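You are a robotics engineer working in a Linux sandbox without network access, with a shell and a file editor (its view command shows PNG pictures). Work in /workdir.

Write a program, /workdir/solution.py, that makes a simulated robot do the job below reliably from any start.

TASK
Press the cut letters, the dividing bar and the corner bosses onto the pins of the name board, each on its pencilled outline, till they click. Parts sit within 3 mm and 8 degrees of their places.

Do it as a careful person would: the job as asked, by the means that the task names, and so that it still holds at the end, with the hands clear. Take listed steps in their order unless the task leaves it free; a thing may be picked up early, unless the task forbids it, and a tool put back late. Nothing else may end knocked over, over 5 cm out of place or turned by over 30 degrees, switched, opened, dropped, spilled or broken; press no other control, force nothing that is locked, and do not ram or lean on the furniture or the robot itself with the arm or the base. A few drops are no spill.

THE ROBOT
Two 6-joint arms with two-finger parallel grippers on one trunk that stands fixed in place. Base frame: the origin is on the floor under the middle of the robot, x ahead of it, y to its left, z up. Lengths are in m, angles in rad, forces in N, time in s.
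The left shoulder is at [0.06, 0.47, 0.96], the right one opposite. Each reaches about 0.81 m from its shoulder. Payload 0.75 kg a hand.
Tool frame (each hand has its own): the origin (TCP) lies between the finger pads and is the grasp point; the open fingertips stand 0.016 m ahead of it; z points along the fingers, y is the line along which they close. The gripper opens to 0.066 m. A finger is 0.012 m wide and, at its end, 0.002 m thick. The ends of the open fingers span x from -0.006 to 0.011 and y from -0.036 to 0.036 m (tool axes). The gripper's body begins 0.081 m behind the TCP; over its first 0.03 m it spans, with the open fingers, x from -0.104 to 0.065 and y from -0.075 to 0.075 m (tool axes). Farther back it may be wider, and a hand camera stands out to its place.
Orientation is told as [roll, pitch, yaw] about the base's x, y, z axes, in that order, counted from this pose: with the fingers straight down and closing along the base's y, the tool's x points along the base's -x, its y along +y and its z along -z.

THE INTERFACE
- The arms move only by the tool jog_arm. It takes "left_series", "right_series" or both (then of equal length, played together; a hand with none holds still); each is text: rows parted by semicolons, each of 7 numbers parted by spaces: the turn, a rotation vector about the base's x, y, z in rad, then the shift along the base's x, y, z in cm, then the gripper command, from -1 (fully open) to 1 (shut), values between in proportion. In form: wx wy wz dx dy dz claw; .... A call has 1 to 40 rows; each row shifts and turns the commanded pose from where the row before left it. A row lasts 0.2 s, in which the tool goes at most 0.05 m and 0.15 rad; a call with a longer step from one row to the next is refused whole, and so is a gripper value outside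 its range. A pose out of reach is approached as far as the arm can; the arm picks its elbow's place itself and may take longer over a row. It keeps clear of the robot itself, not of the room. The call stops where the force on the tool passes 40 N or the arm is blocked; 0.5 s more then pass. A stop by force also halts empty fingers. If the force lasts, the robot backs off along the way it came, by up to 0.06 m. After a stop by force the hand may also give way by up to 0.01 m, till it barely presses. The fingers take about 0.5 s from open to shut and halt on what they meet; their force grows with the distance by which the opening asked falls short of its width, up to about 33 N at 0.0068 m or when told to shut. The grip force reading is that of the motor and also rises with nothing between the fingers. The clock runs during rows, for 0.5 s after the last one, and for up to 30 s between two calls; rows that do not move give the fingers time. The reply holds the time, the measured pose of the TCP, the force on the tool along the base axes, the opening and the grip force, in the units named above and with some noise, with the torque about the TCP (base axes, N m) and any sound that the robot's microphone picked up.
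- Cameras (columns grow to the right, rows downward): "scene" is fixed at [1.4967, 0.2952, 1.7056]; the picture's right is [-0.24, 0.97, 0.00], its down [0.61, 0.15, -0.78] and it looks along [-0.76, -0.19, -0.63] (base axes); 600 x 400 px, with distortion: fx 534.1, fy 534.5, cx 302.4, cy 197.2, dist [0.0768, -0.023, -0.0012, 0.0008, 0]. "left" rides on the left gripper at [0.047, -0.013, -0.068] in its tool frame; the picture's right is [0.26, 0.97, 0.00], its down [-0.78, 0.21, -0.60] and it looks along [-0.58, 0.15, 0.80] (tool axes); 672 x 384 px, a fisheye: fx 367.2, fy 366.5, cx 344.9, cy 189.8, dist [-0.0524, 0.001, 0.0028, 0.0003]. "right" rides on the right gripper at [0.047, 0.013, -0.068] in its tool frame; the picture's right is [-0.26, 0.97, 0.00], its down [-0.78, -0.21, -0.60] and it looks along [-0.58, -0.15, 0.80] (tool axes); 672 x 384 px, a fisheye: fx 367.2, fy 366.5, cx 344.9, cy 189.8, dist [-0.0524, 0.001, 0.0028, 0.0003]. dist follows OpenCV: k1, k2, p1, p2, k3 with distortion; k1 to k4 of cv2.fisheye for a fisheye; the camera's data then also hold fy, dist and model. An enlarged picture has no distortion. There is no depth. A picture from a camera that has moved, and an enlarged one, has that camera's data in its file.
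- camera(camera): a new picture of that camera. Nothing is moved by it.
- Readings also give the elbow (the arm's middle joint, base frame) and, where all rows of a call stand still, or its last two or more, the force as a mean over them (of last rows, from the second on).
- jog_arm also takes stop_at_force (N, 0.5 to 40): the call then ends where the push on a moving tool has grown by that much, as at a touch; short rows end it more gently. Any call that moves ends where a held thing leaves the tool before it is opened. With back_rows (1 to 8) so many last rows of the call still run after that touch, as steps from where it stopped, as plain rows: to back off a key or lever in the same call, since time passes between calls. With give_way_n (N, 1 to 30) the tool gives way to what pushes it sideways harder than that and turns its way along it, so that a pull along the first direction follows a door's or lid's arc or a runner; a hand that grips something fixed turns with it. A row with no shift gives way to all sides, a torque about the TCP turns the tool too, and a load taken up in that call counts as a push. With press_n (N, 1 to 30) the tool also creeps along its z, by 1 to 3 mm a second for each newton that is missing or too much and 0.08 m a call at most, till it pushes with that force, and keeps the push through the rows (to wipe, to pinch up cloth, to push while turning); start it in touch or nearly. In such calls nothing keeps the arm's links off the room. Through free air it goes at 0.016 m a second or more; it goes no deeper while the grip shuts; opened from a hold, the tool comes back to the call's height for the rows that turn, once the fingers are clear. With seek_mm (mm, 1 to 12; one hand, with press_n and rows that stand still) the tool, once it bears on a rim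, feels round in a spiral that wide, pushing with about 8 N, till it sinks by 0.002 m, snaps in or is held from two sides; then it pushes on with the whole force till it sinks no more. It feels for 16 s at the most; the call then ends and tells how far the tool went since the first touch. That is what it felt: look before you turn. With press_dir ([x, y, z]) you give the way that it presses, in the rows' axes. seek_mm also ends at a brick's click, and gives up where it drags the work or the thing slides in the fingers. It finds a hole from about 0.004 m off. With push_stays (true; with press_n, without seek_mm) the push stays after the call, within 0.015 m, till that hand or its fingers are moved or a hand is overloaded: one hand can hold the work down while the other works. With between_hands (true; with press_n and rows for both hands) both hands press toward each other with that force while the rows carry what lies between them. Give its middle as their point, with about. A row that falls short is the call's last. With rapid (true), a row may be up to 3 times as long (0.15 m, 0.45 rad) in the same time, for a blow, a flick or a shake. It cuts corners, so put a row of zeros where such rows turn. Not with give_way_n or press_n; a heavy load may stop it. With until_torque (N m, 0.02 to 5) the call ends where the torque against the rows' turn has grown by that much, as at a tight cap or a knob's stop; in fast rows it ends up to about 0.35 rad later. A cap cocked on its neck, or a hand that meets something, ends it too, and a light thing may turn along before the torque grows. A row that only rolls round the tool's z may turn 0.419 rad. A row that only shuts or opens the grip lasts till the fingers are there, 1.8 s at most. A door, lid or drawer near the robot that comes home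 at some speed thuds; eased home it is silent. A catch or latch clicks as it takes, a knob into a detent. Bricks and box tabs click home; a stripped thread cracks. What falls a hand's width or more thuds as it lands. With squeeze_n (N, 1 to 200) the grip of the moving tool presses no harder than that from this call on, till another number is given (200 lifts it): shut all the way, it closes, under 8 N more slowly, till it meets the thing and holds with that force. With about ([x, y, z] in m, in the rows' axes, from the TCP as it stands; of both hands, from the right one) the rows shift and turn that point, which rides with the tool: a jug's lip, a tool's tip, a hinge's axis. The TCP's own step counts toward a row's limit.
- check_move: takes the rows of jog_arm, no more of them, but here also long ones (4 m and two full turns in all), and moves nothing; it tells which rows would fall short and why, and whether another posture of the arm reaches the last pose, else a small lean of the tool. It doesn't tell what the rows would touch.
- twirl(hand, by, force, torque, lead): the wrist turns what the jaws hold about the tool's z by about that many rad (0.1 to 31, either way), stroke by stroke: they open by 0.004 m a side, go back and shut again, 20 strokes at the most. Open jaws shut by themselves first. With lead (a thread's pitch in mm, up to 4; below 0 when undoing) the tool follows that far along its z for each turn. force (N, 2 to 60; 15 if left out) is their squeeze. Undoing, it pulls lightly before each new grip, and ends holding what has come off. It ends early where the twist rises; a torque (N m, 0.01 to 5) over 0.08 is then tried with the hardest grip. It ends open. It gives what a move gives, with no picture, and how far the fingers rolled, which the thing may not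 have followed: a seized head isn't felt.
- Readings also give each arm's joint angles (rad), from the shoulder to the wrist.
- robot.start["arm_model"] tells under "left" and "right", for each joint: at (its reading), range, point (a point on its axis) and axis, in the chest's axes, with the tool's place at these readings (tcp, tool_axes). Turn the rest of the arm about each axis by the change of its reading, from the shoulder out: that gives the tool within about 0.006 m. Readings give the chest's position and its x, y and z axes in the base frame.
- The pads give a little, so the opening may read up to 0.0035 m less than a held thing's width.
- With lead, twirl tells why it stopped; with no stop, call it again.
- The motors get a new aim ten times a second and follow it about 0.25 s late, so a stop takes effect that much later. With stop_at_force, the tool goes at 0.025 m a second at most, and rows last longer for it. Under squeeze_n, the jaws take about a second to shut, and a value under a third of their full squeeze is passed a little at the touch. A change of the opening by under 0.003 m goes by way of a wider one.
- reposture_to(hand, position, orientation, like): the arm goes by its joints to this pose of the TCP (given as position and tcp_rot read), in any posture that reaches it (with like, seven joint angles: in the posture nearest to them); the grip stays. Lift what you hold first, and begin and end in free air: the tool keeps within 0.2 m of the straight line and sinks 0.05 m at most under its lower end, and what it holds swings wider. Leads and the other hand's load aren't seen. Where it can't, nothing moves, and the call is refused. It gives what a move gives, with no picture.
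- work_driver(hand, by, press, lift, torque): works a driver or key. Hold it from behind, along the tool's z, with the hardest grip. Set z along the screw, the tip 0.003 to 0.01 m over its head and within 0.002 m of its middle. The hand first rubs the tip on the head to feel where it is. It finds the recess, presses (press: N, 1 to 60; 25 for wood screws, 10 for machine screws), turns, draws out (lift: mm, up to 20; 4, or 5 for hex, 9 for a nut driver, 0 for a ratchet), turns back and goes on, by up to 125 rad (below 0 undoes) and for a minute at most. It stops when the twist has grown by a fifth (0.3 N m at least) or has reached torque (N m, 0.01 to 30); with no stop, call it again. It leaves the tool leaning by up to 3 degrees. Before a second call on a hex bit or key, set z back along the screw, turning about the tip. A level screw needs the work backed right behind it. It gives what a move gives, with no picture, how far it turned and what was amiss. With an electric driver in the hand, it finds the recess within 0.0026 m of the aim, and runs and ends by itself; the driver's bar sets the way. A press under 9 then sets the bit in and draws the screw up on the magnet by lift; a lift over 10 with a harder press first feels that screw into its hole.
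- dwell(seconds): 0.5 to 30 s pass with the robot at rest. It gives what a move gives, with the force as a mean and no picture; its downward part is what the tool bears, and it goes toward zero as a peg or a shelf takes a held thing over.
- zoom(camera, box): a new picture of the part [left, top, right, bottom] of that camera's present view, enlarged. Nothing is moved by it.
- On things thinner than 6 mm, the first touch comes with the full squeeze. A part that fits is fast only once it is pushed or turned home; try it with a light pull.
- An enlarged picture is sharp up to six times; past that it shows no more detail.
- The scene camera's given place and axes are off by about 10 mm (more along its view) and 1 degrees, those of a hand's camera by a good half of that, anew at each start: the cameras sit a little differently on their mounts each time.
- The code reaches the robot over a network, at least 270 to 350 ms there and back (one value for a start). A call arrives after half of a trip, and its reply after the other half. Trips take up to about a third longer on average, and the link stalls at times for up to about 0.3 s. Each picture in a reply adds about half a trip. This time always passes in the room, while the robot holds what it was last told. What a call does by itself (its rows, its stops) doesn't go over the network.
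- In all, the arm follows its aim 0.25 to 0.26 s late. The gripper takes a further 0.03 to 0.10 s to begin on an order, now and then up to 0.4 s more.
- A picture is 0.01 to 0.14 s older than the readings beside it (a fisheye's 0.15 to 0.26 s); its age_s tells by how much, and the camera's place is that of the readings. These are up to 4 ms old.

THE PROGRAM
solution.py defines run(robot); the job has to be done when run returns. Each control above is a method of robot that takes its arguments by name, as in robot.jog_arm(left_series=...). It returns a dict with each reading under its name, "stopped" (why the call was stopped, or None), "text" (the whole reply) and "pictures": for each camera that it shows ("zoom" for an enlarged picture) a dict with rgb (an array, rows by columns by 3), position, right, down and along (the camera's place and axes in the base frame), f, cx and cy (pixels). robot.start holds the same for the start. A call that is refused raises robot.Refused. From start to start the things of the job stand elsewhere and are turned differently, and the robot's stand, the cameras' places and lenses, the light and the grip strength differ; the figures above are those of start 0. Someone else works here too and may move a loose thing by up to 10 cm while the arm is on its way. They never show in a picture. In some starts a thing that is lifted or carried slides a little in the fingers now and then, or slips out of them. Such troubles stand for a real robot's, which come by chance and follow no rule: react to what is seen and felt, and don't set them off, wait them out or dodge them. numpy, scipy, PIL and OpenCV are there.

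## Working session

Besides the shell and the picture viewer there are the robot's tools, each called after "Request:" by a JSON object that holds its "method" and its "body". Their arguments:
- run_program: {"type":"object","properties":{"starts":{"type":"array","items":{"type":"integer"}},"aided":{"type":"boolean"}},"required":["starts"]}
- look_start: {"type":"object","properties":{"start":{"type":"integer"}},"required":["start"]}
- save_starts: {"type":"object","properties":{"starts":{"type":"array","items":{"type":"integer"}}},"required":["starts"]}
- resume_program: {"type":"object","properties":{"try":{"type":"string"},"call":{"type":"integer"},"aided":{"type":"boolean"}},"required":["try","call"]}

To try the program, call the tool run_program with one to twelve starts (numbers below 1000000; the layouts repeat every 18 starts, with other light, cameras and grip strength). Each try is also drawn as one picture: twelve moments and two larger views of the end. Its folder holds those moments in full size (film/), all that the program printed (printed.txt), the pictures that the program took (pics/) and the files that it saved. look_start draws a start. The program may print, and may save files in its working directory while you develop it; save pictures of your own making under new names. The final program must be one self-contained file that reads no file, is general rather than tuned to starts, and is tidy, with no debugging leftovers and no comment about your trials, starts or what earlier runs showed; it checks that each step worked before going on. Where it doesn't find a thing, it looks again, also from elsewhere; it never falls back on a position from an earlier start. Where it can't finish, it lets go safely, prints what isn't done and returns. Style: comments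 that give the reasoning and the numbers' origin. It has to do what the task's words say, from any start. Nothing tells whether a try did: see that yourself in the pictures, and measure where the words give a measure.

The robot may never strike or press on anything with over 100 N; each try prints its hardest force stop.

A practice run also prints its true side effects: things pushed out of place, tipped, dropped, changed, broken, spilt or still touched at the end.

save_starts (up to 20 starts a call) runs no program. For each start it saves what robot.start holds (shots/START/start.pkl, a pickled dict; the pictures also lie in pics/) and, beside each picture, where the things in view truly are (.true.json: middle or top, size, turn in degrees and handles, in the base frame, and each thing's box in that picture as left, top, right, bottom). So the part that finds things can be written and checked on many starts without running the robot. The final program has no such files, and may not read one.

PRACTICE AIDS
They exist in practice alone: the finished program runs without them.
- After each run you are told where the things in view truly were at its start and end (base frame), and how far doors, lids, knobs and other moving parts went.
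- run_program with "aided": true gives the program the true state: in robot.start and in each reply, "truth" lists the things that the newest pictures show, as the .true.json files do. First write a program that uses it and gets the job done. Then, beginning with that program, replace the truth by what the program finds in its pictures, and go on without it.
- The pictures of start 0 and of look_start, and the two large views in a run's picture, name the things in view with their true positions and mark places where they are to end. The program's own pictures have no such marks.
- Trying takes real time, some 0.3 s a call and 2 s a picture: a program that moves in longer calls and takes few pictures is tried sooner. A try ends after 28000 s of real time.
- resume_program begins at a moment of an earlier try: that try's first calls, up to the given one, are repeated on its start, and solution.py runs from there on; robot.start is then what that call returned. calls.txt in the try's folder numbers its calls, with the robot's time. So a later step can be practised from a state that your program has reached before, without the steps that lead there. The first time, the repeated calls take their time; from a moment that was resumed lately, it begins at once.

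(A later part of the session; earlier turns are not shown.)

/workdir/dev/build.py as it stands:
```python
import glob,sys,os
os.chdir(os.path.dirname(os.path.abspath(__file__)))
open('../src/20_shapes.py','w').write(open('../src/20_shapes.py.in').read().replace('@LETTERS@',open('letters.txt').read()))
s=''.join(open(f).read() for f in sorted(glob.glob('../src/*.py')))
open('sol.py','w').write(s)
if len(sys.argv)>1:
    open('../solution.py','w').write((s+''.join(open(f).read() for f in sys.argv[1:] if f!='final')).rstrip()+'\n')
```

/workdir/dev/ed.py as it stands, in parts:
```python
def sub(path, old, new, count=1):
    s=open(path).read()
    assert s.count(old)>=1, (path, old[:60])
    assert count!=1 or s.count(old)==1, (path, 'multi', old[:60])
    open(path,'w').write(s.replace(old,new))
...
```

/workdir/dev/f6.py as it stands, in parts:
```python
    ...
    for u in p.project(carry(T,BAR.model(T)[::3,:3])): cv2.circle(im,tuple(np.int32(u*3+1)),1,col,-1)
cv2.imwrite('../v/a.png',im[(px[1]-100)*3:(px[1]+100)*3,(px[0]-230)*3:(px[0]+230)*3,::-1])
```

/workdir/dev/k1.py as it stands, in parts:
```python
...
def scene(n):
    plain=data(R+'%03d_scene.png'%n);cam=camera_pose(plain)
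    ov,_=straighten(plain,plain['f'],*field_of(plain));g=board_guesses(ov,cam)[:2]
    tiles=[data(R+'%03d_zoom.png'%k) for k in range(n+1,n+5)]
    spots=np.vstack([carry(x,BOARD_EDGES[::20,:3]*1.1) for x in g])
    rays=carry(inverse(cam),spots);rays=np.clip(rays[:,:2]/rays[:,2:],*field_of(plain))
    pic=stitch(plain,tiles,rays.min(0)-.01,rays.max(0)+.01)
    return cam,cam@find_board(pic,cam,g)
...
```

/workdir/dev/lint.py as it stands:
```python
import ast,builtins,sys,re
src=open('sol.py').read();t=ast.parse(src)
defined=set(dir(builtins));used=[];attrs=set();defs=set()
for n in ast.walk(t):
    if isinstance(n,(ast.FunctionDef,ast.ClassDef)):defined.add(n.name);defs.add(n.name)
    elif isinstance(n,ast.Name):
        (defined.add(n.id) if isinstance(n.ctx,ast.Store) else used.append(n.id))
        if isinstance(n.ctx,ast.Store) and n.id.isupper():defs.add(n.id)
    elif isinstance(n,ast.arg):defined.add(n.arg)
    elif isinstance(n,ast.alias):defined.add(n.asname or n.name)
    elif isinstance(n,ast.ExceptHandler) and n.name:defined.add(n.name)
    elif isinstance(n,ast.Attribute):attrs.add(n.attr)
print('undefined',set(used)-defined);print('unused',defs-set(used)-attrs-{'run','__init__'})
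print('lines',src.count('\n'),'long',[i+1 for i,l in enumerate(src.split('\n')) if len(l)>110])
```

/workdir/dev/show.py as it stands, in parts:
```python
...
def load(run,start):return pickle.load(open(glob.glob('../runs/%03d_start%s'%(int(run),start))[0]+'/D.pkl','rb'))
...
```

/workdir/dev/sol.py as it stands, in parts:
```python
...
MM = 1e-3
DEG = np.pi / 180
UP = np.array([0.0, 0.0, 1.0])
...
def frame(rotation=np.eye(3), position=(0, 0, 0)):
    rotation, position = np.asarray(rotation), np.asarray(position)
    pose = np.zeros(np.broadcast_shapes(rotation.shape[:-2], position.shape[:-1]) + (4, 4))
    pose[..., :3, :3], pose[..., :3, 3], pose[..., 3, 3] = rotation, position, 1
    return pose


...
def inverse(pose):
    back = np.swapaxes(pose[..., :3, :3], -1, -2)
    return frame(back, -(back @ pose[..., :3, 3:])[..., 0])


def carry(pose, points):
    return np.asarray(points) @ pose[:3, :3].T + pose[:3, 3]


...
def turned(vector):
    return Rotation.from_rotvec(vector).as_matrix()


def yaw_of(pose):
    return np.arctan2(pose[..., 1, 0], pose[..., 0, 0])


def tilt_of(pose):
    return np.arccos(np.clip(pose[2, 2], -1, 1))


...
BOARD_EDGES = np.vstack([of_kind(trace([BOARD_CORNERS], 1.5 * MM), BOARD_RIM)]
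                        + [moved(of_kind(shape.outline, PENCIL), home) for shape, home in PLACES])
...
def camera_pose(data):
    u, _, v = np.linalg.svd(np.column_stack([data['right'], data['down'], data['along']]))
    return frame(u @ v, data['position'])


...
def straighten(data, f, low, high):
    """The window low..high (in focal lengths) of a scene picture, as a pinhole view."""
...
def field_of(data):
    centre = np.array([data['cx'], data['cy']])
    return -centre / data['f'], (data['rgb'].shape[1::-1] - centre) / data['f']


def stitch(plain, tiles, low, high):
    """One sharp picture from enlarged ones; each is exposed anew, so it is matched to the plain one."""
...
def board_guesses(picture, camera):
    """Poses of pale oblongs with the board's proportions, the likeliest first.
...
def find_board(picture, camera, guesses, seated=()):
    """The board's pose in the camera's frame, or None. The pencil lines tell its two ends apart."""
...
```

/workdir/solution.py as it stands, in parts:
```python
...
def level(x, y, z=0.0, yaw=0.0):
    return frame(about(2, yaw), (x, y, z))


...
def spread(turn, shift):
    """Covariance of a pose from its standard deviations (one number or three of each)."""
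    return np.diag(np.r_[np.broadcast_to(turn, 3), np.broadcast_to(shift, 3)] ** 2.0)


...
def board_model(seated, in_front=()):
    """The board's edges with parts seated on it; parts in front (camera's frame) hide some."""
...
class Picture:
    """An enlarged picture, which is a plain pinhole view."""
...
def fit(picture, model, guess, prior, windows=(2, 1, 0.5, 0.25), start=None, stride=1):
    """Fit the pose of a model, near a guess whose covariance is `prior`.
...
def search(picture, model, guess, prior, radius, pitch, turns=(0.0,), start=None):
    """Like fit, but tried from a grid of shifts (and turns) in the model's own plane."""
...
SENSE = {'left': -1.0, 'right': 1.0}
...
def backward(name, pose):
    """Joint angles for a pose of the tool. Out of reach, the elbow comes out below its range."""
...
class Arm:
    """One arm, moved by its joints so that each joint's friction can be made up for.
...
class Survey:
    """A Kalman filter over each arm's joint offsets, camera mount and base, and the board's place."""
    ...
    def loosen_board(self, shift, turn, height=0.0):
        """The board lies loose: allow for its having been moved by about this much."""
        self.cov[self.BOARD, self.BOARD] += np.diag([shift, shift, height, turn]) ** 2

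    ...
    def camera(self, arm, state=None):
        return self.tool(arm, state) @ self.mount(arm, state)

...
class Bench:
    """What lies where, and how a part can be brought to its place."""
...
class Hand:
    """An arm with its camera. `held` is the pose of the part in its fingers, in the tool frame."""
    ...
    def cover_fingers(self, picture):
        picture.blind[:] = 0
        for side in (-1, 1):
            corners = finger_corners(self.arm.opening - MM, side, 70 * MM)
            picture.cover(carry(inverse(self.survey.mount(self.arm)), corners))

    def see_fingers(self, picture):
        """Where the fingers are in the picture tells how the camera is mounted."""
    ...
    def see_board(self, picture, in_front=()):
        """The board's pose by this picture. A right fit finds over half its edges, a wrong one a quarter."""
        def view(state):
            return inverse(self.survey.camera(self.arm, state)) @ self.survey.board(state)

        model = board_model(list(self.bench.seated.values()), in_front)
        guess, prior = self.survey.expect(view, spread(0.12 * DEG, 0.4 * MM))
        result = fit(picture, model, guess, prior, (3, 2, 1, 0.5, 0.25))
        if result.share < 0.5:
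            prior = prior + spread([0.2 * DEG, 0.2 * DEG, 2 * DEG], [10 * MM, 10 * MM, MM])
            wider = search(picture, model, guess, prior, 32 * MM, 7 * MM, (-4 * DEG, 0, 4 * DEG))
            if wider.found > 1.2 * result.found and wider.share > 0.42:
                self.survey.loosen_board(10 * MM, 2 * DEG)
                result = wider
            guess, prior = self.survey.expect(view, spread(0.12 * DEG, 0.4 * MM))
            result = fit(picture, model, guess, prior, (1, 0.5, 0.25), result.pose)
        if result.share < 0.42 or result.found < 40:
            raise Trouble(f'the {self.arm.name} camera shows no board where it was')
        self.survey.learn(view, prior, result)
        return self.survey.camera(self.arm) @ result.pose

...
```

```bash
cd /workdir/dev; cat > k2.py <<'E'
import cv2,numpy as np,glob,os,sys
# usage: k2.py RUN COLS START:lo-hi ...
ims=[];n=int(sys.argv[2]);W=1800//n
for spec in sys.argv[3:]:
    s,r=spec.split(':');lo,hi=map(int,r.split('-'))
    for f in sorted(glob.glob('../runs/%03d_start%s/pics/*.png'%(int(sys.argv[1]),s)),key=lambda f:int(os.path.basename(f).split('_')[0])):
        k=int(os.path.basename(f).split('_')[0])
        if lo<=k<=hi:
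            im=cv2.imread(f);sc=W/max(im.shape[:2]);im=cv2.resize(im,None,fx=sc,fy=sc,interpolation=cv2.INTER_AREA)
            im=np.pad(im,((0,W-im.shape[0]),(0,W-im.shape[1]),(0,0)));cv2.putText(im,'%s:%d'%(s,k),(5,25),0,0.8,(0,255,0),2);ims.append(im)
while len(ims)%n:ims.append(0*ims[0])
cv2.imwrite('../v/a.png',np.vstack([np.hstack(ims[i:i+n]) for i in range(0,len(ims),n)]))
print(len(ims))
E
ls ../runs/036_start110/pics | grep png | awk -F_ '$1>570 && $1<720' | tr '\n' ' '; sed -n 535,612p ../runs/036_start110/calls.txt | awk '{printf "%s:%s:%s ",$1,$2,substr($4,1,3)}'; python3 k2.py 36 4 110:580-612 110:626-654
```

```text
571_zoom.png 582_zoom.png 586_zoom.png 595_zoom.png 612_scene.png 613_zoom.png 614_zoom.png 615_zoom.png 616_zoom.png 617_zoom.png 618_zoom.png 619_zoom.png 620_zoom.png 621_zoom.png 622_zoom.png 623_zoom.png 624_zoom.png 625_zoom.png 626_zoom.png 627_zoom.png 629_zoom.png 638_zoom.png 654_scene.png 655_zoom.png 656_zoom.png 657_zoom.png 658_zoom.png 659_zoom.png 660_zoom.png 661_zoom.png 662_zoom.png 663_zoom.png 664_zoom.png 665_zoom.png 666_zoom.png 667_zoom.png 668_zoom.png 669_zoom.png 671_zoom.png 681_zoom.png 692_zoom.png 704_zoom.png 705_zoom.png 535:956.6:jog 536:958.4:jog 537:959.7:jog 538:960.1:zoo 539:973.3:jog 540:976.2:jog 541:983.0:jog 542:983.3:zoo 543:986.8:jog 544:988.3:jog 545:989.8:jog 546:991.5:jog 547:992.8:jog 548:995.2:jog 549:1000.4:jog 550:1002.1:jog 551:1002.5:zoo 552:1004.3:jog 553:1005.8:jog 554:1007.2:jog 555:1008.7:jog 556:1011.0:jog 557:1016.2:jog 558:1017.9:jog 559:1019.6:jog 560:1021.1:jog 561:1022.5:jog 562:1024.0:jog 563:1025.5:jog 564:1026.7:jog 565:1028.6:jog 566:1035.6:jog 567:1035.9:cam 568:1036.6:zoo 569:1037.1:zoo 570:1037.6:zoo 571:1038.1:zoo 572:1038.6:zoo 573:1039.1:zoo 574:1039.6:zoo 575:1040.1:zoo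 576:1040.6:zoo 577:1041.2:zoo 578:1041.7:zoo 579:1042.2:zoo 580:1042.7:zoo 581:1043.2:zoo 582:1043.7:zoo 583:1065.6:jog 584:1066.0:zoo 585:1069.3:jog 586:1070.8:jog 587:1072.2:jog 588:1073.8:jog 589:1075.1:jog 590:1077.5:jog 591:1080.6:jog 592:1082.3:jog 593:1082.6:zoo 594:1084.5:jog 595:1086.0:jog 596:1087.4:jog 597:1089.6:jog 598:1092.7:jog 599:1094.4:jog 600:1096.0:jog 601:1097.5:jog 602:1098.9:jog 603:1100.4:jog 604:1101.8:jog 605:1103.1:jog 606:1105.0:jog 607:1112.2:jog 608:1112.5:cam 609:1113.2:zoo 610:1113.7:zoo 611:1114.2:zoo 612:1114.8:zoo 12
```

View /workdir/v/a.png

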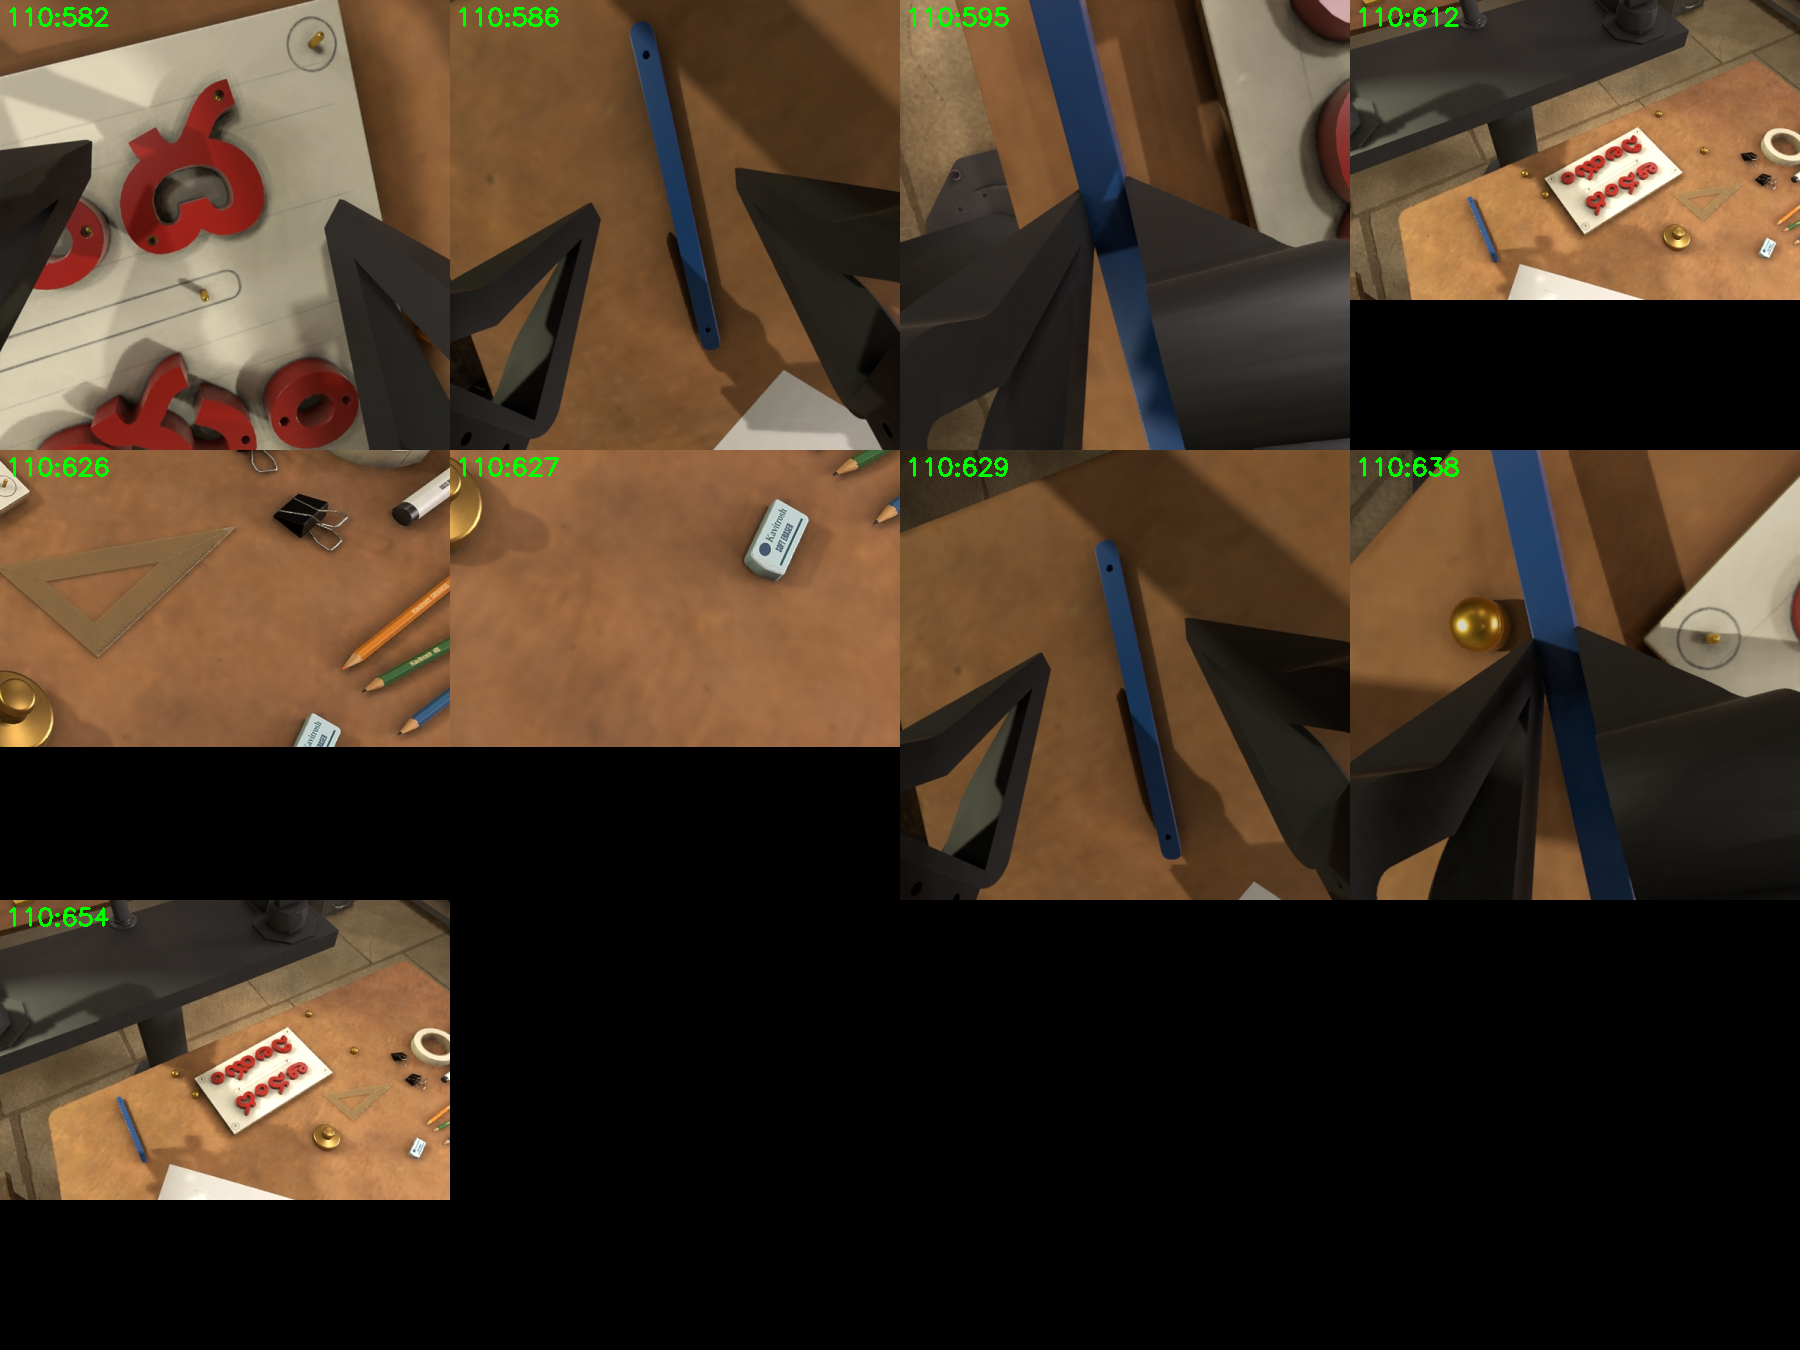

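```bash
cd /workdir/dev; python3 k2.py 36 5 115:700-737 117:925-962 118:740-812
```

```text
30
```

View /workdir/v/a.png

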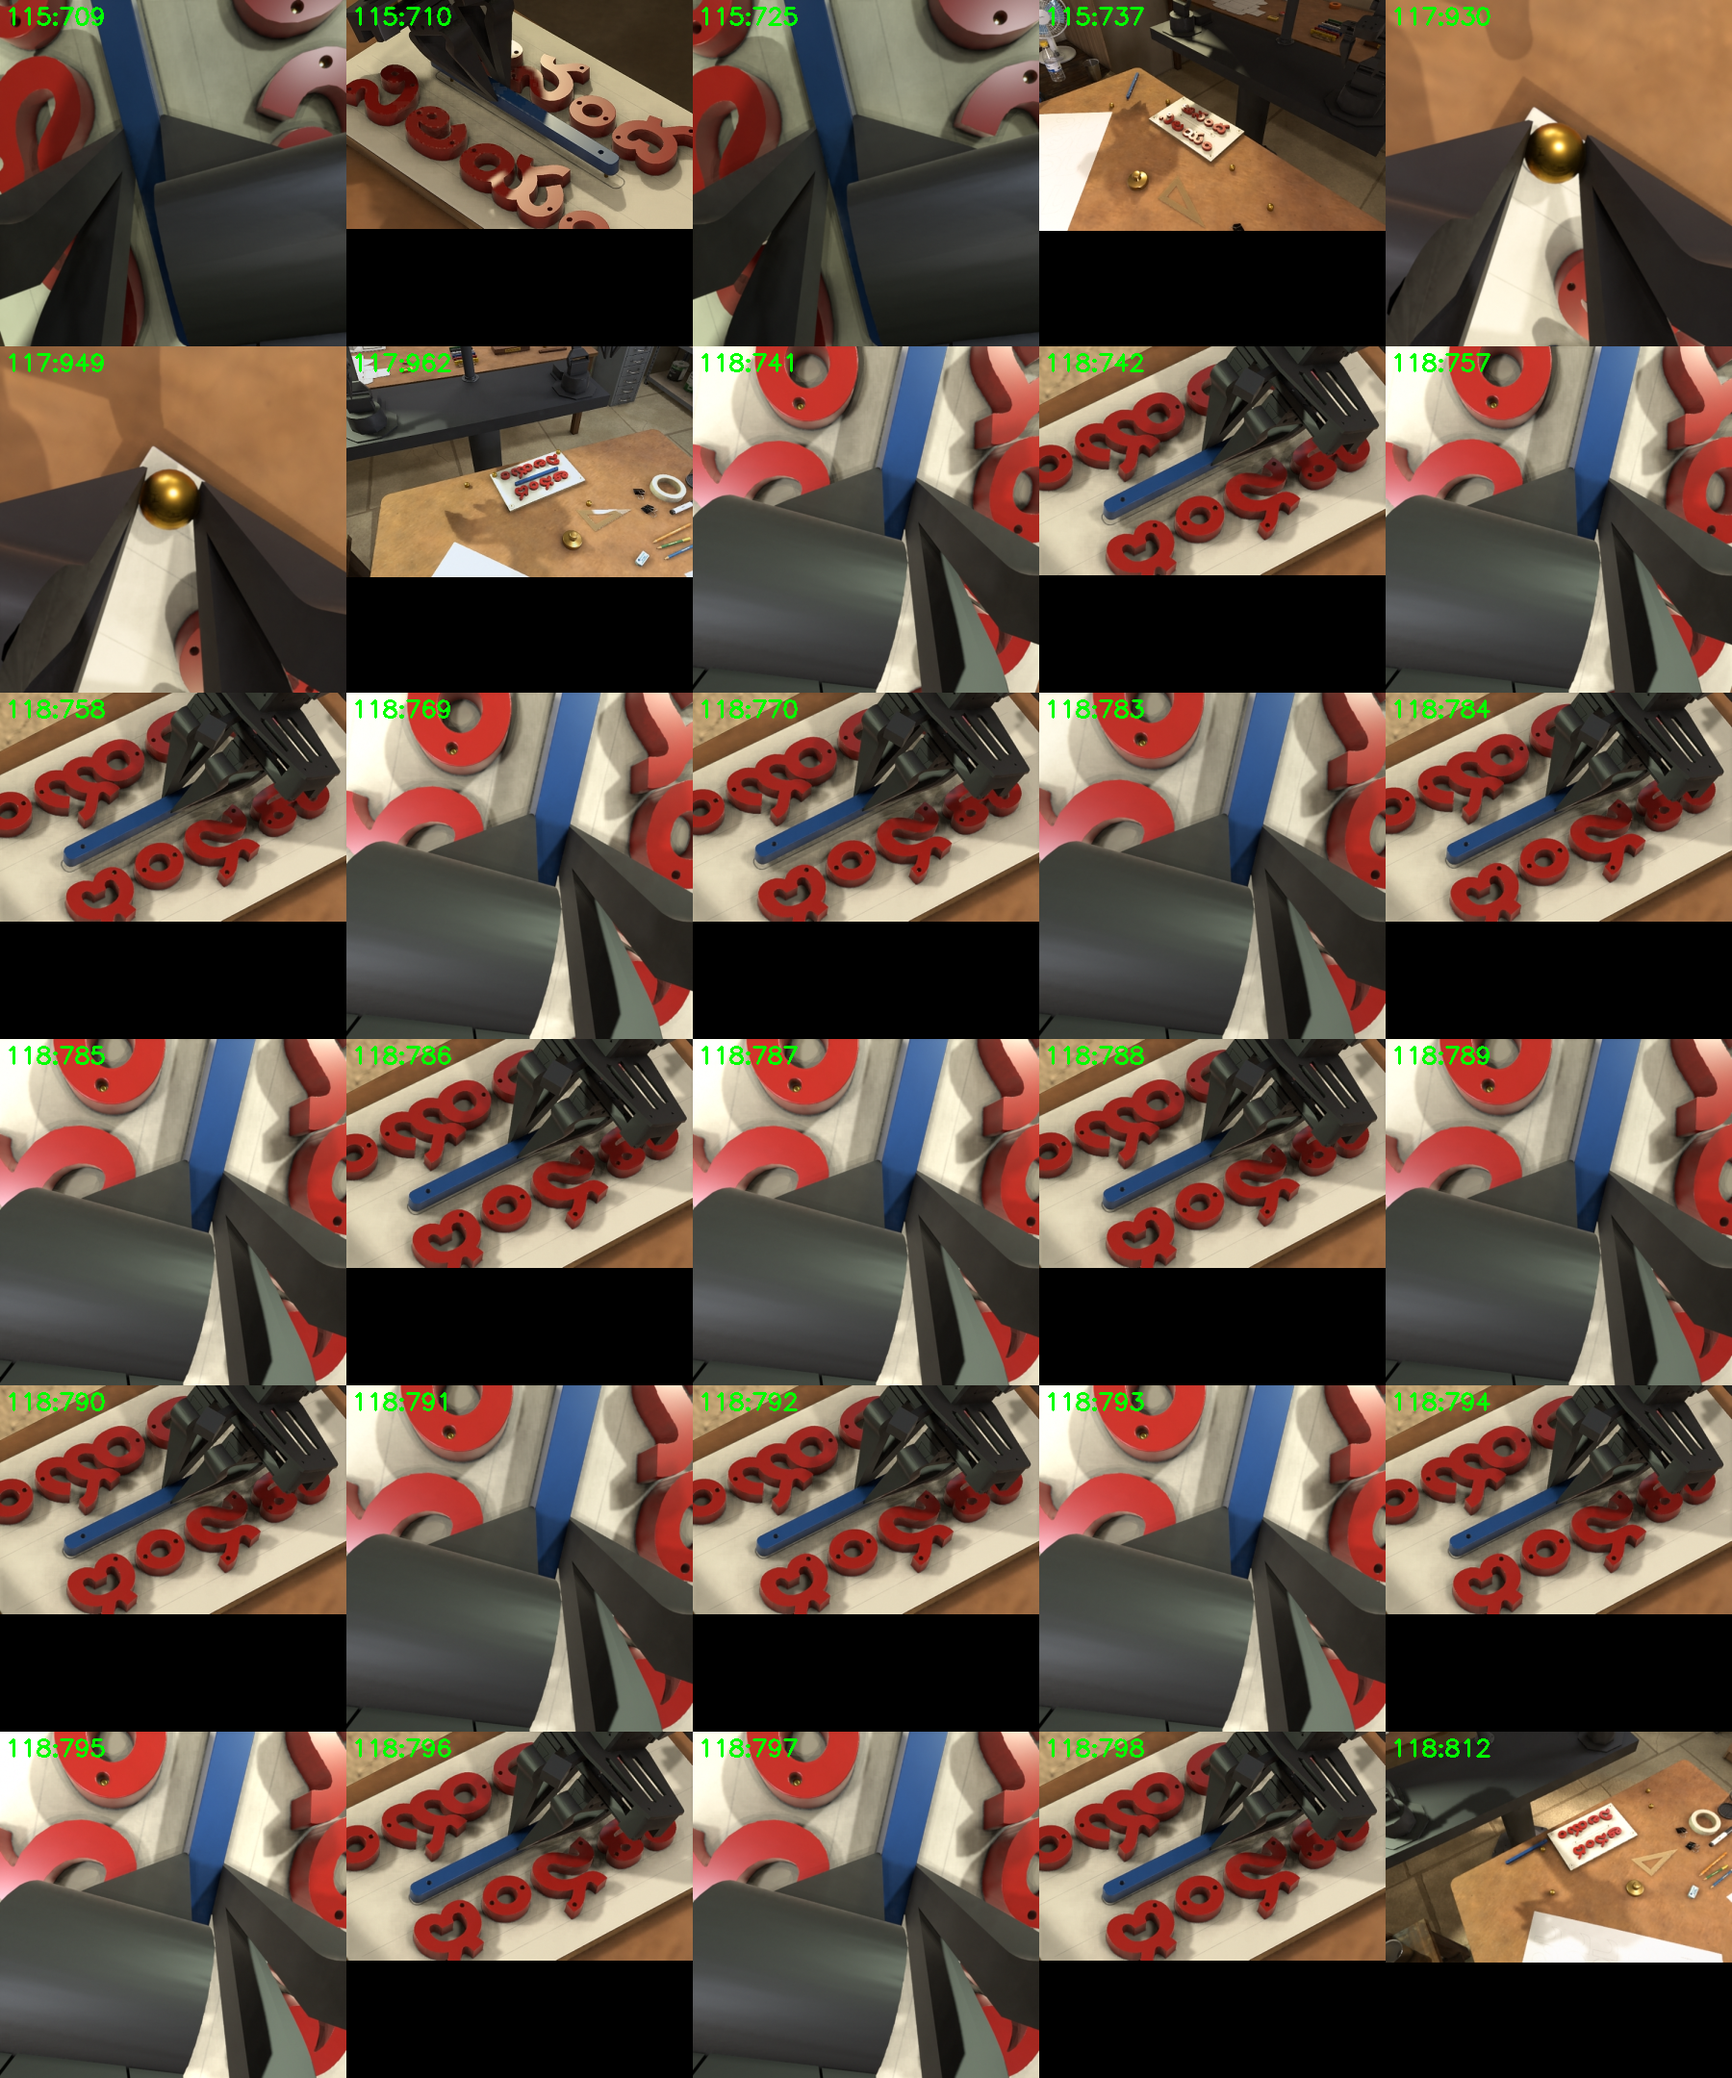

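```bash
cd /workdir/dev; cat > k3.py <<'E'
import json,glob,os
from sol import *
def data(f):
    d=json.load(open(f[:-4]+'.json'));d['rgb']=cv2.imread(f)[...,::-1].copy();return d
T={110:(.515,.135,-87),111:(.424,.184,-93),112:(.577,.097,-94),113:(.51,.082,-95),114:(.513,.095,-86),115:(.503,.079,94),116:(.535,.09,-90),117:(.51,.095,-82),118:(.451,.17,-93),119:(.551,.123,-88)}
for s,(x,y,a) in T.items():
    R='../runs/036_start%d/pics/'%s
    plain=data(R+'007_scene.png');cam=camera_pose(plain)
    ov,_=straighten(plain,plain['f'],*field_of(plain));g=board_guesses(ov,cam)[:2]
    tiles=[];k=8
    while os.path.exists(R+'%03d_zoom.png'%k):tiles.append(data(R+'%03d_zoom.png'%k));k+=1
    spots=np.vstack([carry(q,BOARD_EDGES[::20,:3]*1.1) for q in g])
    rays=carry(inverse(cam),spots);rays=np.clip(rays[:,:2]/rays[:,2:],*field_of(plain))
    pic=stitch(plain,tiles,rays.min(0)-.01,rays.max(0)+.01)
    seen=find_board(pic,cam,g);b=cam@seen
    c2=frame(turned(np.cross(b[:3,2],UP))@cam[:3,:3],cam[:3,3]);b2=c2@seen
    print(s,'tilt %.2f'%(tilt_of(b)/DEG),'plain',((b[:3,3]-(x,y,.752))/MM).round(0),round((yaw_of(b)/DEG-a+180)%360-180,1),' levelled',((b2[:3,3]-(x,y,.752))/MM).round(0),'tilt %.2f'%(tilt_of(b2)/DEG))
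E
python3 k3.py; cat x_debug.py | head -80; cat ed.py
```

```text
110 tilt 0.67 plain [10. -4. -0.] -0.4  levelled [ 1. -1.  5.] tilt 0.00
111 tilt 2.04 plain [ 16.  -8. -29.] 0.4  levelled [ -5. -19.  -6.] tilt 0.00
112 tilt 1.09 plain [-15. -12.  18.] 0.7  levelled [-2. -9.  9.] tilt 0.00
113 tilt 1.32 plain [ -4. -13.   8.] -0.4  levelled [-2.  5. -7.] tilt 0.00
114 tilt 0.43 plain [ 6.  7. -3.] -0.6  levelled [0. 7. 2.] tilt 0.00
115 tilt 0.84 plain [ 0. -8.  1.] -0.4  levelled [-3.  2. -4.] tilt 0.00


# ======== dev tracing (not part of the final program) ========
import pickle, time, functools, traceback
np.set_printoptions(suppress=True, linewidth=220, precision=2)
LOG = []; TF = open('trace.txt', 'w'); DEPTH = [0]; T0 = time.time(); SIM = [0]
def c6(c): return np.r_[c[:3] / DEG, c[3:] / MM]
def tr(*a):
    print('%5.0f' % SIM[0], ' ' * DEPTH[0], *a, file=TF, flush=True)
def hook(owner, name, after=None, before=None, quiet=False):
    f = getattr(owner, name) if not isinstance(owner, dict) else owner[name]
    @functools.wraps(f)
    def g(*a, **k):
        if not quiet: tr(name, before(*a, **k) if before else ''); DEPTH[0] += 1
        try:
            r = f(*a, **k)
        except Trouble as e:
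            if not quiet: tr('!!', name, e)
            raise
        finally:
            if not quiet: DEPTH[0] -= 1
        if after: after(r, *a, **k)
        return r
    if isinstance(owner, dict): owner[name] = g
    else: setattr(owner, name, g)
def _read(r, a, reply):
    SIM[0] = reply.get('time', SIM[0])
    if reply.get('heard') or reply.get('stopped'): tr('  HEARD', reply.get('heard'), 'STOP', reply.get('stopped'))
hook(Arm, 'read', _read, quiet=True)
def _look(p, h, *a, **k):
    LOG.append(dict(tag='%d' % SIM[0], arm=h.arm.name, jpg=cv2.imencode('.jpg', np.uint8(p.rgb), [1, 97, cv2.IMWRITE_JPEG_SAMPLING_FACTOR, 0x111111])[1], f=p.f, centre=p.centre, told=p.told,
                    joints=h.arm.joints, opening=h.arm.opening, state=h.survey.state.copy(), mount=h.survey.mount(h.arm), camera=h.survey.camera(h.arm), held=h.held, fits=[],
                    seated=[(q.shape.name, q.pose) for q in h.bench.seated.values()]))
    p.log = LOG[-1]; tr('  pic', len(LOG) - 1)
hook(Hand, 'look', _look, quiet=True)
_enlarge0, LAST = enlarge, {}
def enlarge(robot, camera, *a):
    r = _enlarge0(robot, camera, *a); LAST[camera] = r; return r
_see_bar0 = Hand.see_bar
def _see_bar(h, pose, cov):
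    r = _see_bar0(h, pose, cov); p = Picture(LAST['scene']['pictures']['zoom']); b = inverse(h.survey.scene_camera) @ h.survey.board()
    LOG.append(dict(tag='bar%d' % SIM[0], jpg=cv2.imencode('.jpg', np.uint8(p.rgb), [1, 97, cv2.IMWRITE_JPEG_SAMPLING_FACTOR, 0x111111])[1], f=p.f, centre=p.centre, told=p.told, camera=h.survey.scene_camera, board=h.survey.board(), pose=pose, cov=cov, truth=LAST['scene'].get('truth'),
                    seated=[(q.shape.name, q.pose) for q in h.bench.seated.values()], fits=[(np.float32(f[0](f[1].pose)[::2]), f[1].pose) for f in (RECENT[-6], max(RECENT[-5:], key=lambda f: f[1].found))]))
    tr('  pic', len(LOG) - 1, 'shares %.2f' % RECENT[-6][1].share, [int(f[1].found) for f in RECENT[-5:]], RECENT[-1][1].share.round(2))
    return r
Hand.see_bar = _see_bar
RECENT = []
def truth_bar(h):
    return ''
_fit0, _search0, INSEARCH = fit, search, [0]
def _note(what, p, model, guess, r):
    if hasattr(p, 'log') and not INSEARCH[0]:
        e = model(r.pose); p.log['fits'].append((np.float32(e[::2]), r.pose))
        tr('   %s %s %.2f %d' % (what, sorted(set(np.int32(e[:, 6]).tolist())), r.share, r.found), c6(change_between(guess, r.pose)))
def fit(p, model, guess, *a, **k):
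    r = _fit0(p, model, guess, *a, **k); RECENT[:] = RECENT[-6:] + [(model, r)]; _note('fit', p, model, guess, r); return r
def search(p, model, guess, *a, **k):
    INSEARCH[0] += 1
    r = _search0(p, model, guess, *a, **k); INSEARCH[0] -= 1; _note('search', p, model, guess, r); return r
def _creep(r, h, goal, drop):
    tr('  c', c6(change_between(goal, h.tool() @ h.held)), 'drop %.1f' % (drop / MM), 'lag', np.round((h.arm.joints - h.arm.aim) * 1e3, 1), 'F', h.arm.force)
hook(Hand, 'creep', _creep, quiet=True)
hook(Hand, 'measure', lambda g, h, home: tr('  REL', c6(change_between(g, h.tool() @ h.held)), 'q', h.arm.joints), quiet=True)
hook(Hand, 'settle_at', lambda r, h, pose, n: tr('  settled', n, r * 1e3, 'sag', np.round(h.arm.sag * 1e3), 'F', h.arm.force), quiet=True)
hook(Hand, 'inspect', lambda r, h, *a: tr('  FINAL beside %.2f' % (r[0] / MM), r[1] / MM))
hook(Hand, 'see_bar', lambda r, h, p, c: tr('  bar', c6(change_between(np.eye(4), p)), '->', c6(change_between(np.eye(4), r)), truth_bar(h)), quiet=True)
hook(Hand, 'approach', lambda r, h, l: r or tr('  REPLAN', l.part.shape.name, l.part.pose[:3, 3] * 1e3, yaw_of(l.part.pose) / DEG))
hook(Hand, 'drag')
hook(Hand, 'take', lambda r, h, leg: tr('  opening %.1f of %.1f' % (h.arm.opening / MM, leg.width / MM), 'held-grip', c6(change_between(inverse(leg.grip), h.held))))
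hook(Hand, 'thread_on', lambda r, h, home: tr('  threaded', r))
hook(Hand, 'calibrate', lambda r, h: tr('  state', h.survey.state[h.survey.JOINTS[h.arm.name].start:][:18] * 1e3, h.survey.state[36:]))
for n in ('carry_to', 'lay_down', 'release', 'line_up', 'push_on', 'put_back'): hook(Hand, n)
_press0 = Hand.press
def _press(h, *args):
    play = h.arm.play; z0 = level(*args[0]); rel = inverse(h.tool()) @ z0
    def p(*a, **k):
        play(*a, **k); tr('  p', c6(change_between(z0, h.tool() @ rel)), 'F', h.arm.force, 'op %.1f' % (h.arm.opening / MM))
    h.arm.play = p
    try: return _press0(h, *args)
    finally: del h.arm.play
def sub(path, old, new, count=1):
    s=open(path).read()
    assert s.count(old)>=1, (path, old[:60])
    assert count!=1 or s.count(old)==1, (path, 'multi', old[:60])
    open(path,'w').write(s.replace(old,new))
def between(path, a, b, new):
    s=open(path).read()
    assert s.count(a)==1,(path,a,s.count(a))
    i=s.index(a); j=s.index(b,i) if b else len(s)
    open(path,'w').write(s[:i]+new+s[j:])
F,S,V,M,N,A,U,G,P,H,J=['/workdir/src/'+n for n in '10_frames.py 20_shapes.py.in 30_vision.py 33_map.py 35_finding.py 40_arm.py 50_survey.py 60_grips.py 70_planning.py 80_hand.py 90_job.py'.split()]Traceback (most recent call last):
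  File "/workdir/dev/k3.py", line 8, in <module>
    plain=data(R+'007_scene.png');cam=camera_pose(plain)
  File "/workdir/dev/k3.py", line 4, in data
    d=json.load(open(f[:-4]+'.json'));d['rgb']=cv2.imread(f)[...,::-1].copy();return d
                ~~~~^^^^^^^^^^^^^^^^
FileNotFoundError: [Errno 2] No such file or directory: '../runs/036_start116/pics/007_scene.json'
```

```bash
cd /workdir/dev; cat > k3.py <<'E'
import json,glob,os,re
from sol import *
def data(f):
    d=json.load(open(f[:-4]+'.json'));d['rgb']=cv2.imread(f)[...,::-1].copy();return d
def truth(s):
    t=json.load(open('../shots/%d/pics/000_scene.true.json'%(s%18)))
    t=t if isinstance(t,list) else t.get('things',t)
    b=[x for x in t if 'board' in str(x.get('name',x))][0];return b['middle'][:2]
done=set();E=[]
for d in sorted(glob.glob('../runs/0[23]*_start*'),reverse=True):
    s=int(d.split('start')[1])
    sc=sorted(glob.glob(d+'/pics/0??_scene.png'))
    if s in done or len(sc)<2 or int(os.path.basename(sc[1])[:3])>12:continue
    done.add(s);R=d+'/pics/';x,y=truth(s)
    plain=data(sc[1]);cam=camera_pose(plain)
    ov,_=straighten(plain,plain['f'],*field_of(plain));g=board_guesses(ov,cam)[:2]
    tiles=[];k=int(os.path.basename(sc[1])[:3])+1
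    while os.path.exists(R+'%03d_zoom.png'%k):tiles.append(data(R+'%03d_zoom.png'%k));k+=1
    spots=np.vstack([carry(q,BOARD_EDGES[::20,:3]*1.1) for q in g])
    rays=carry(inverse(cam),spots);rays=np.clip(rays[:,:2]/rays[:,2:],*field_of(plain))
    pic=stitch(plain,tiles,rays.min(0)-.01,rays.max(0)+.01)
    seen=find_board(pic,cam,g)
    if seen is None:print(s,'none');continue
    b=cam@seen
    c2=frame(turned(np.cross(b[:3,2],UP))@cam[:3,:3],cam[:3,3]);b2=c2@seen
    E.append(np.r_[b[:3,3]-(x,y,.752),b2[:3,3]-(x,y,.752)]/MM)
E=np.array(E);print(len(E),'rms',np.sqrt((E**2).mean(0)).round(1),'max',np.abs(E).max(0).round(0))
print('xy norm max',np.linalg.norm(E[:,:2],axis=1).max(),np.linalg.norm(E[:,3:5],axis=1).max())
E
python3 k3.py
```

```text
Traceback (most recent call last):
  File "/workdir/dev/k3.py", line 14, in <module>
    done.add(s);R=d+'/pics/';x,y=truth(s)
                                 ~~~~~^^^
  File "/workdir/dev/k3.py", line 8, in truth
    b=[x for x in t if 'board' in str(x.get('name',x))][0];return b['middle'][:2]
                                                                  ~^^^^^^^^^^
KeyError: 'middle'
```

```bash
cd /workdir/dev; python3 -c "
import json;t=json.load(open('../shots/3/pics/000_scene.true.json'));print(type(t));print(str(t)[:500])"
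```

```text
<class 'dict'>
{'time_s': 0.0, 'things': [{'name': 'name board', 'centre': [0.424, 0.184, 0.75], 'size': [0.32, 0.19, 0.021], 'yaw': -93.0, 'tilt': 0, 'foot_top_z': [0.74, 0.761], 'box': [202, 204, 407, 331]}, {'name': 'cut letter', 'centre': [0.321, -0.117, 0.746], 'size': [0.06, 0.036, 0.012], 'yaw': 8.0, 'tilt': 0, 'foot_top_z': [0.74, 0.752], 'box': [177, 179, 199, 201]}, {'name': 'cut letter', 'centre': [0.501, 0.459, 0.746], 'size': [0.052, 0.052, 0.012], 'yaw': 80.0, 'tilt': 0, 'foot_top_z': [0.74, 0.75
```

```bash
cd /workdir/dev; sed -i "s/b\['middle'\]/b['centre']/" k3.py; python3 k3.py; grep -n "def spread" -A8 ../src/10_frames.py; grep -n "def tilt_of" -A4 ../src/10_frames.py; grep -n "def between_pads" -B1 -A14 ../src/*.py; grep -n "def part_spread" -A10 ../src/*.py;  grep -n "def board_model" -A28 ../src/20_shapes.py.in
```

```text
45 rms [11.6 10.9 10.8  9.5  8.4  9. ] max [25. 27. 29. 25. 23. 20.]
xy norm max 32.89494276667425 26.17786551213173
104:def spread(turn, shift):
105-    """Covariance of a pose from its standard deviations (one number or three of each)."""
106-    return np.diag(np.r_[np.broadcast_to(turn, 3), np.broadcast_to(shift, 3)] ** 2.0)
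107-
108-
109-def unit(vectors):
110-    return vectors / (np.linalg.norm(vectors, axis=-1, keepdims=True) + 1e-12)
111-
112-
84:def tilt_of(pose):
85-    return np.arccos(np.clip(pose[2, 2], -1, 1))
86-
87-
88-def nudge(change):
../src/60_grips.py-51-
../src/60_grips.py:52:def between_pads(held, grip):
../src/60_grips.py-53-    """The nearest pose, in the tool frame, that shut fingers allow: they centre and square the part."""
../src/60_grips.py-54-    pinch = frame(position=PINCH)
../src/60_grips.py-55-    free = change_between(pinch, held @ grip @ pinch) * (0, 1, 0, 1, 0, 1)
../src/60_grips.py-56-    return pinch @ nudge(free) @ inverse(grip @ pinch)
../src/60_grips.py-57-
../src/60_grips.py-58-
../src/60_grips.py-59-class Grips:
../src/60_grips.py-60-    """All the ways to hold a shape.
../src/60_grips.py-61-
../src/60_grips.py-62-    The hand leans to reach farther. For the last 15 mm it also pinches the part's near end and
../src/60_grips.py-63-    leans till its bracket is 10 mm off the table; that is kept for when nothing else will do.
../src/60_grips.py-64-    """
../src/60_grips.py-65-    LEANS, STRETCHED = np.array([10, 17, 24, 30, 35, 39]) * DEG, np.array([39, 43, 46]) * DEG
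../src/60_grips.py-66-
../src/35_finding.py:261:def part_spread(shape, turn, shift):
../src/35_finding.py-262-    """Like spread; but pictures hardly show a boss's turn or the bar's roll, so these are kept."""
../src/35_finding.py-263-    shown = {BOSS: (0, 0, 0), TOPPLED: (0, 0, 1), UPTURNED: (1, 1, 0), BAR: (0, 1, 1)}.get(shape, 1)
../src/35_finding.py-264-    return spread(np.where(shown, turn, 0.15 * DEG), shift)
../src/35_finding.py-265-
../src/35_finding.py-266-
../src/35_finding.py-267-def lying_spread(shape, raised, turn):
../src/35_finding.py-268-    """How far a part may lie from a guess. Above the table it may rest aslant on pins or other parts."""
../src/35_finding.py-269-    tilt, height = (min(8 * DEG, 5 * MM / shape.radius), 5 * MM) if raised else (1.5 * DEG, MM)
../src/35_finding.py-270-    height = 0.5 * MM if shape.kind == BRASS else height
../src/35_finding.py-271-    return part_spread(shape, [tilt, tilt, turn], [8 * MM, 8 * MM, height])
206:def board_model(seated, in_front=()):
207-    """The board's edges with parts seated on it; parts in front (camera's frame) hide some."""
208-    def model(pose):
209-        eye = inverse(pose)[:3, 3]
210-        edges = [BOARD_EDGES] + [moved(part.shape.model(pose @ part.pose), part.pose) for part in seated]
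211-        owner = np.repeat(np.arange(-1, len(seated)), [len(rows) for rows in edges])
212-        edges = np.vstack(edges)
213-        keep = np.ones(len(edges), bool)
214-        for index, part in enumerate([*seated, *in_front]):
215-            back = inverse(part.pose) @ (np.eye(4) if index < len(seated) else pose)
216-            keep &= (owner == index) | ~part.shape.hides(carry(back, edges[:, :3]), carry(back, eye))
217-        return edges[keep]
218-    return model
219-
220-
```

```bash
cd /workdir/dev; cp ../solution.py solution_036.py; python3 - <<'E'
from ed import *
sub(H,'''            prior = prior + spread([0.2 * DEG, 0.2 * DEG, 2 * DEG], [10 * MM, 10 * MM, MM])
            wider = search(picture, model, guess, prior, 32 * MM, 7 * MM, (-4 * DEG, 0, 4 * DEG))
''','''            # Till the arm is calibrated, its errors and the scene camera's add up, also in height.
            radius, turn, heights = (56, 6, (0, -20, 20)) if prior[5, 5] > (6 * MM) ** 2 else (32, 4, (0,))
            prior = prior + spread([0.2 * DEG, 0.2 * DEG, 2 * DEG], [10 * MM, 10 * MM, MM])
            wider = max((search(picture, model, guess, prior, radius * MM, 7 * MM,
                                np.array([-turn, 0, turn]) * DEG, guess @ level(0, 0, z * MM))
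                         for z in heights), key=lambda one: one.found)
''')
E
python3 build.py; cat > k4.py <<'E'
import sys,time
from k1 import *
from multiprocessing import Pool
cam,board=scene(7)
def one(a):
    k,op,off=a
    sv=Survey(cam);arms=[Arm(Rb,x) for x in SENSE];bench=Bench(sv,arms);h=Hand(arms[0],bench);arm=h.arm
    sv.state[Survey.BOARD]=*(board[:3,3]+np.array(off)*MM),yaw_of(board);sv.loosen_board(15*MM,1.5*DEG,12*MM)
    pic=Picture(data(R+'%03d_zoom.png'%k));arm.opening=op*MM
    arm.joints=backward('left',pic.told@inverse(arm.mount));h.cover_fingers(pic)
    h.see_fingers(pic);t=time.process_time()
    try:h.see_board(pic);ok='ok'
    except Trouble:ok='FAIL'
    guess=inverse(sv.camera(arm))@sv.board();r=fit(pic,board_model([]),guess,spread(.2*DEG,MM),(1,.5,.25))
    return k,off,ok,round(r.share,2),round(time.process_time()-t,1)
jobs=[(k,op,off) for off in ((0,0,0),(10,0,-8),(-60,25,58),(-16,45,29)) for k,op in zip((14,18,23,27,31,35),(40,20,56,30,50,40))]
with Pool(4) as p:
    for r in p.imap(one,jobs):print(r,flush=True)
E
nproc; OMP_NUM_THREADS=1 python3 k4.py
```

```text
2
(14, (0, 0, 0), 'ok', np.float64(0.95), 13.5)
(18, (0, 0, 0), 'ok', np.float64(0.94), 14.1)
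(23, (0, 0, 0), 'ok', np.float64(0.96), 14.3)
(27, (0, 0, 0), 'ok', np.float64(0.96), 15.4)
(31, (0, 0, 0), 'ok', np.float64(0.94), 11.5)
(35, (0, 0, 0), 'ok', np.float64(0.97), 9.1)
(14, (10, 0, -8), 'ok', np.float64(0.95), 14.3)
(18, (10, 0, -8), 'ok', np.float64(0.94), 14.8)
(23, (10, 0, -8), 'ok', np.float64(0.96), 15.5)
(27, (10, 0, -8), 'ok', np.float64(0.96), 16.9)
(31, (10, 0, -8), 'ok', np.float64(0.94), 12.3)
(35, (10, 0, -8), 'ok', np.float64(0.97), 9.7)
(14, (-60, 25, 58), 'ok', np.float64(0.95), 8.9)
(18, (-60, 25, 58), 'FAIL', np.float64(0.07), 9.5)
(23, (-60, 25, 58), 'ok', np.float64(0.96), 10.6)
(27, (-60, 25, 58), 'ok', np.float64(0.96), 8.3)
(31, (-60, 25, 58), 'ok', np.float64(0.94), 9.4)
(35, (-60, 25, 58), 'ok', np.float64(0.97), 8.8)
(14, (-16, 45, 29), 'ok', np.float64(0.95), 12.6)
(18, (-16, 45, 29), 'ok', np.float64(0.94), 13.9)
(23, (-16, 45, 29), 'ok', np.float64(0.96), 13.9)
(27, (-16, 45, 29), 'ok', np.float64(0.96), 12.6)
(31, (-16, 45, 29), 'ok', np.float64(0.94), 11.3)
(35, (-16, 45, 29), 'ok', np.float64(0.97), 9.0)
```

```bash
cd /workdir/dev; python3 build.py x_debug.py; python3 lint.py
```

```text
undefined set()
unused set()
lines 2391 long []
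```

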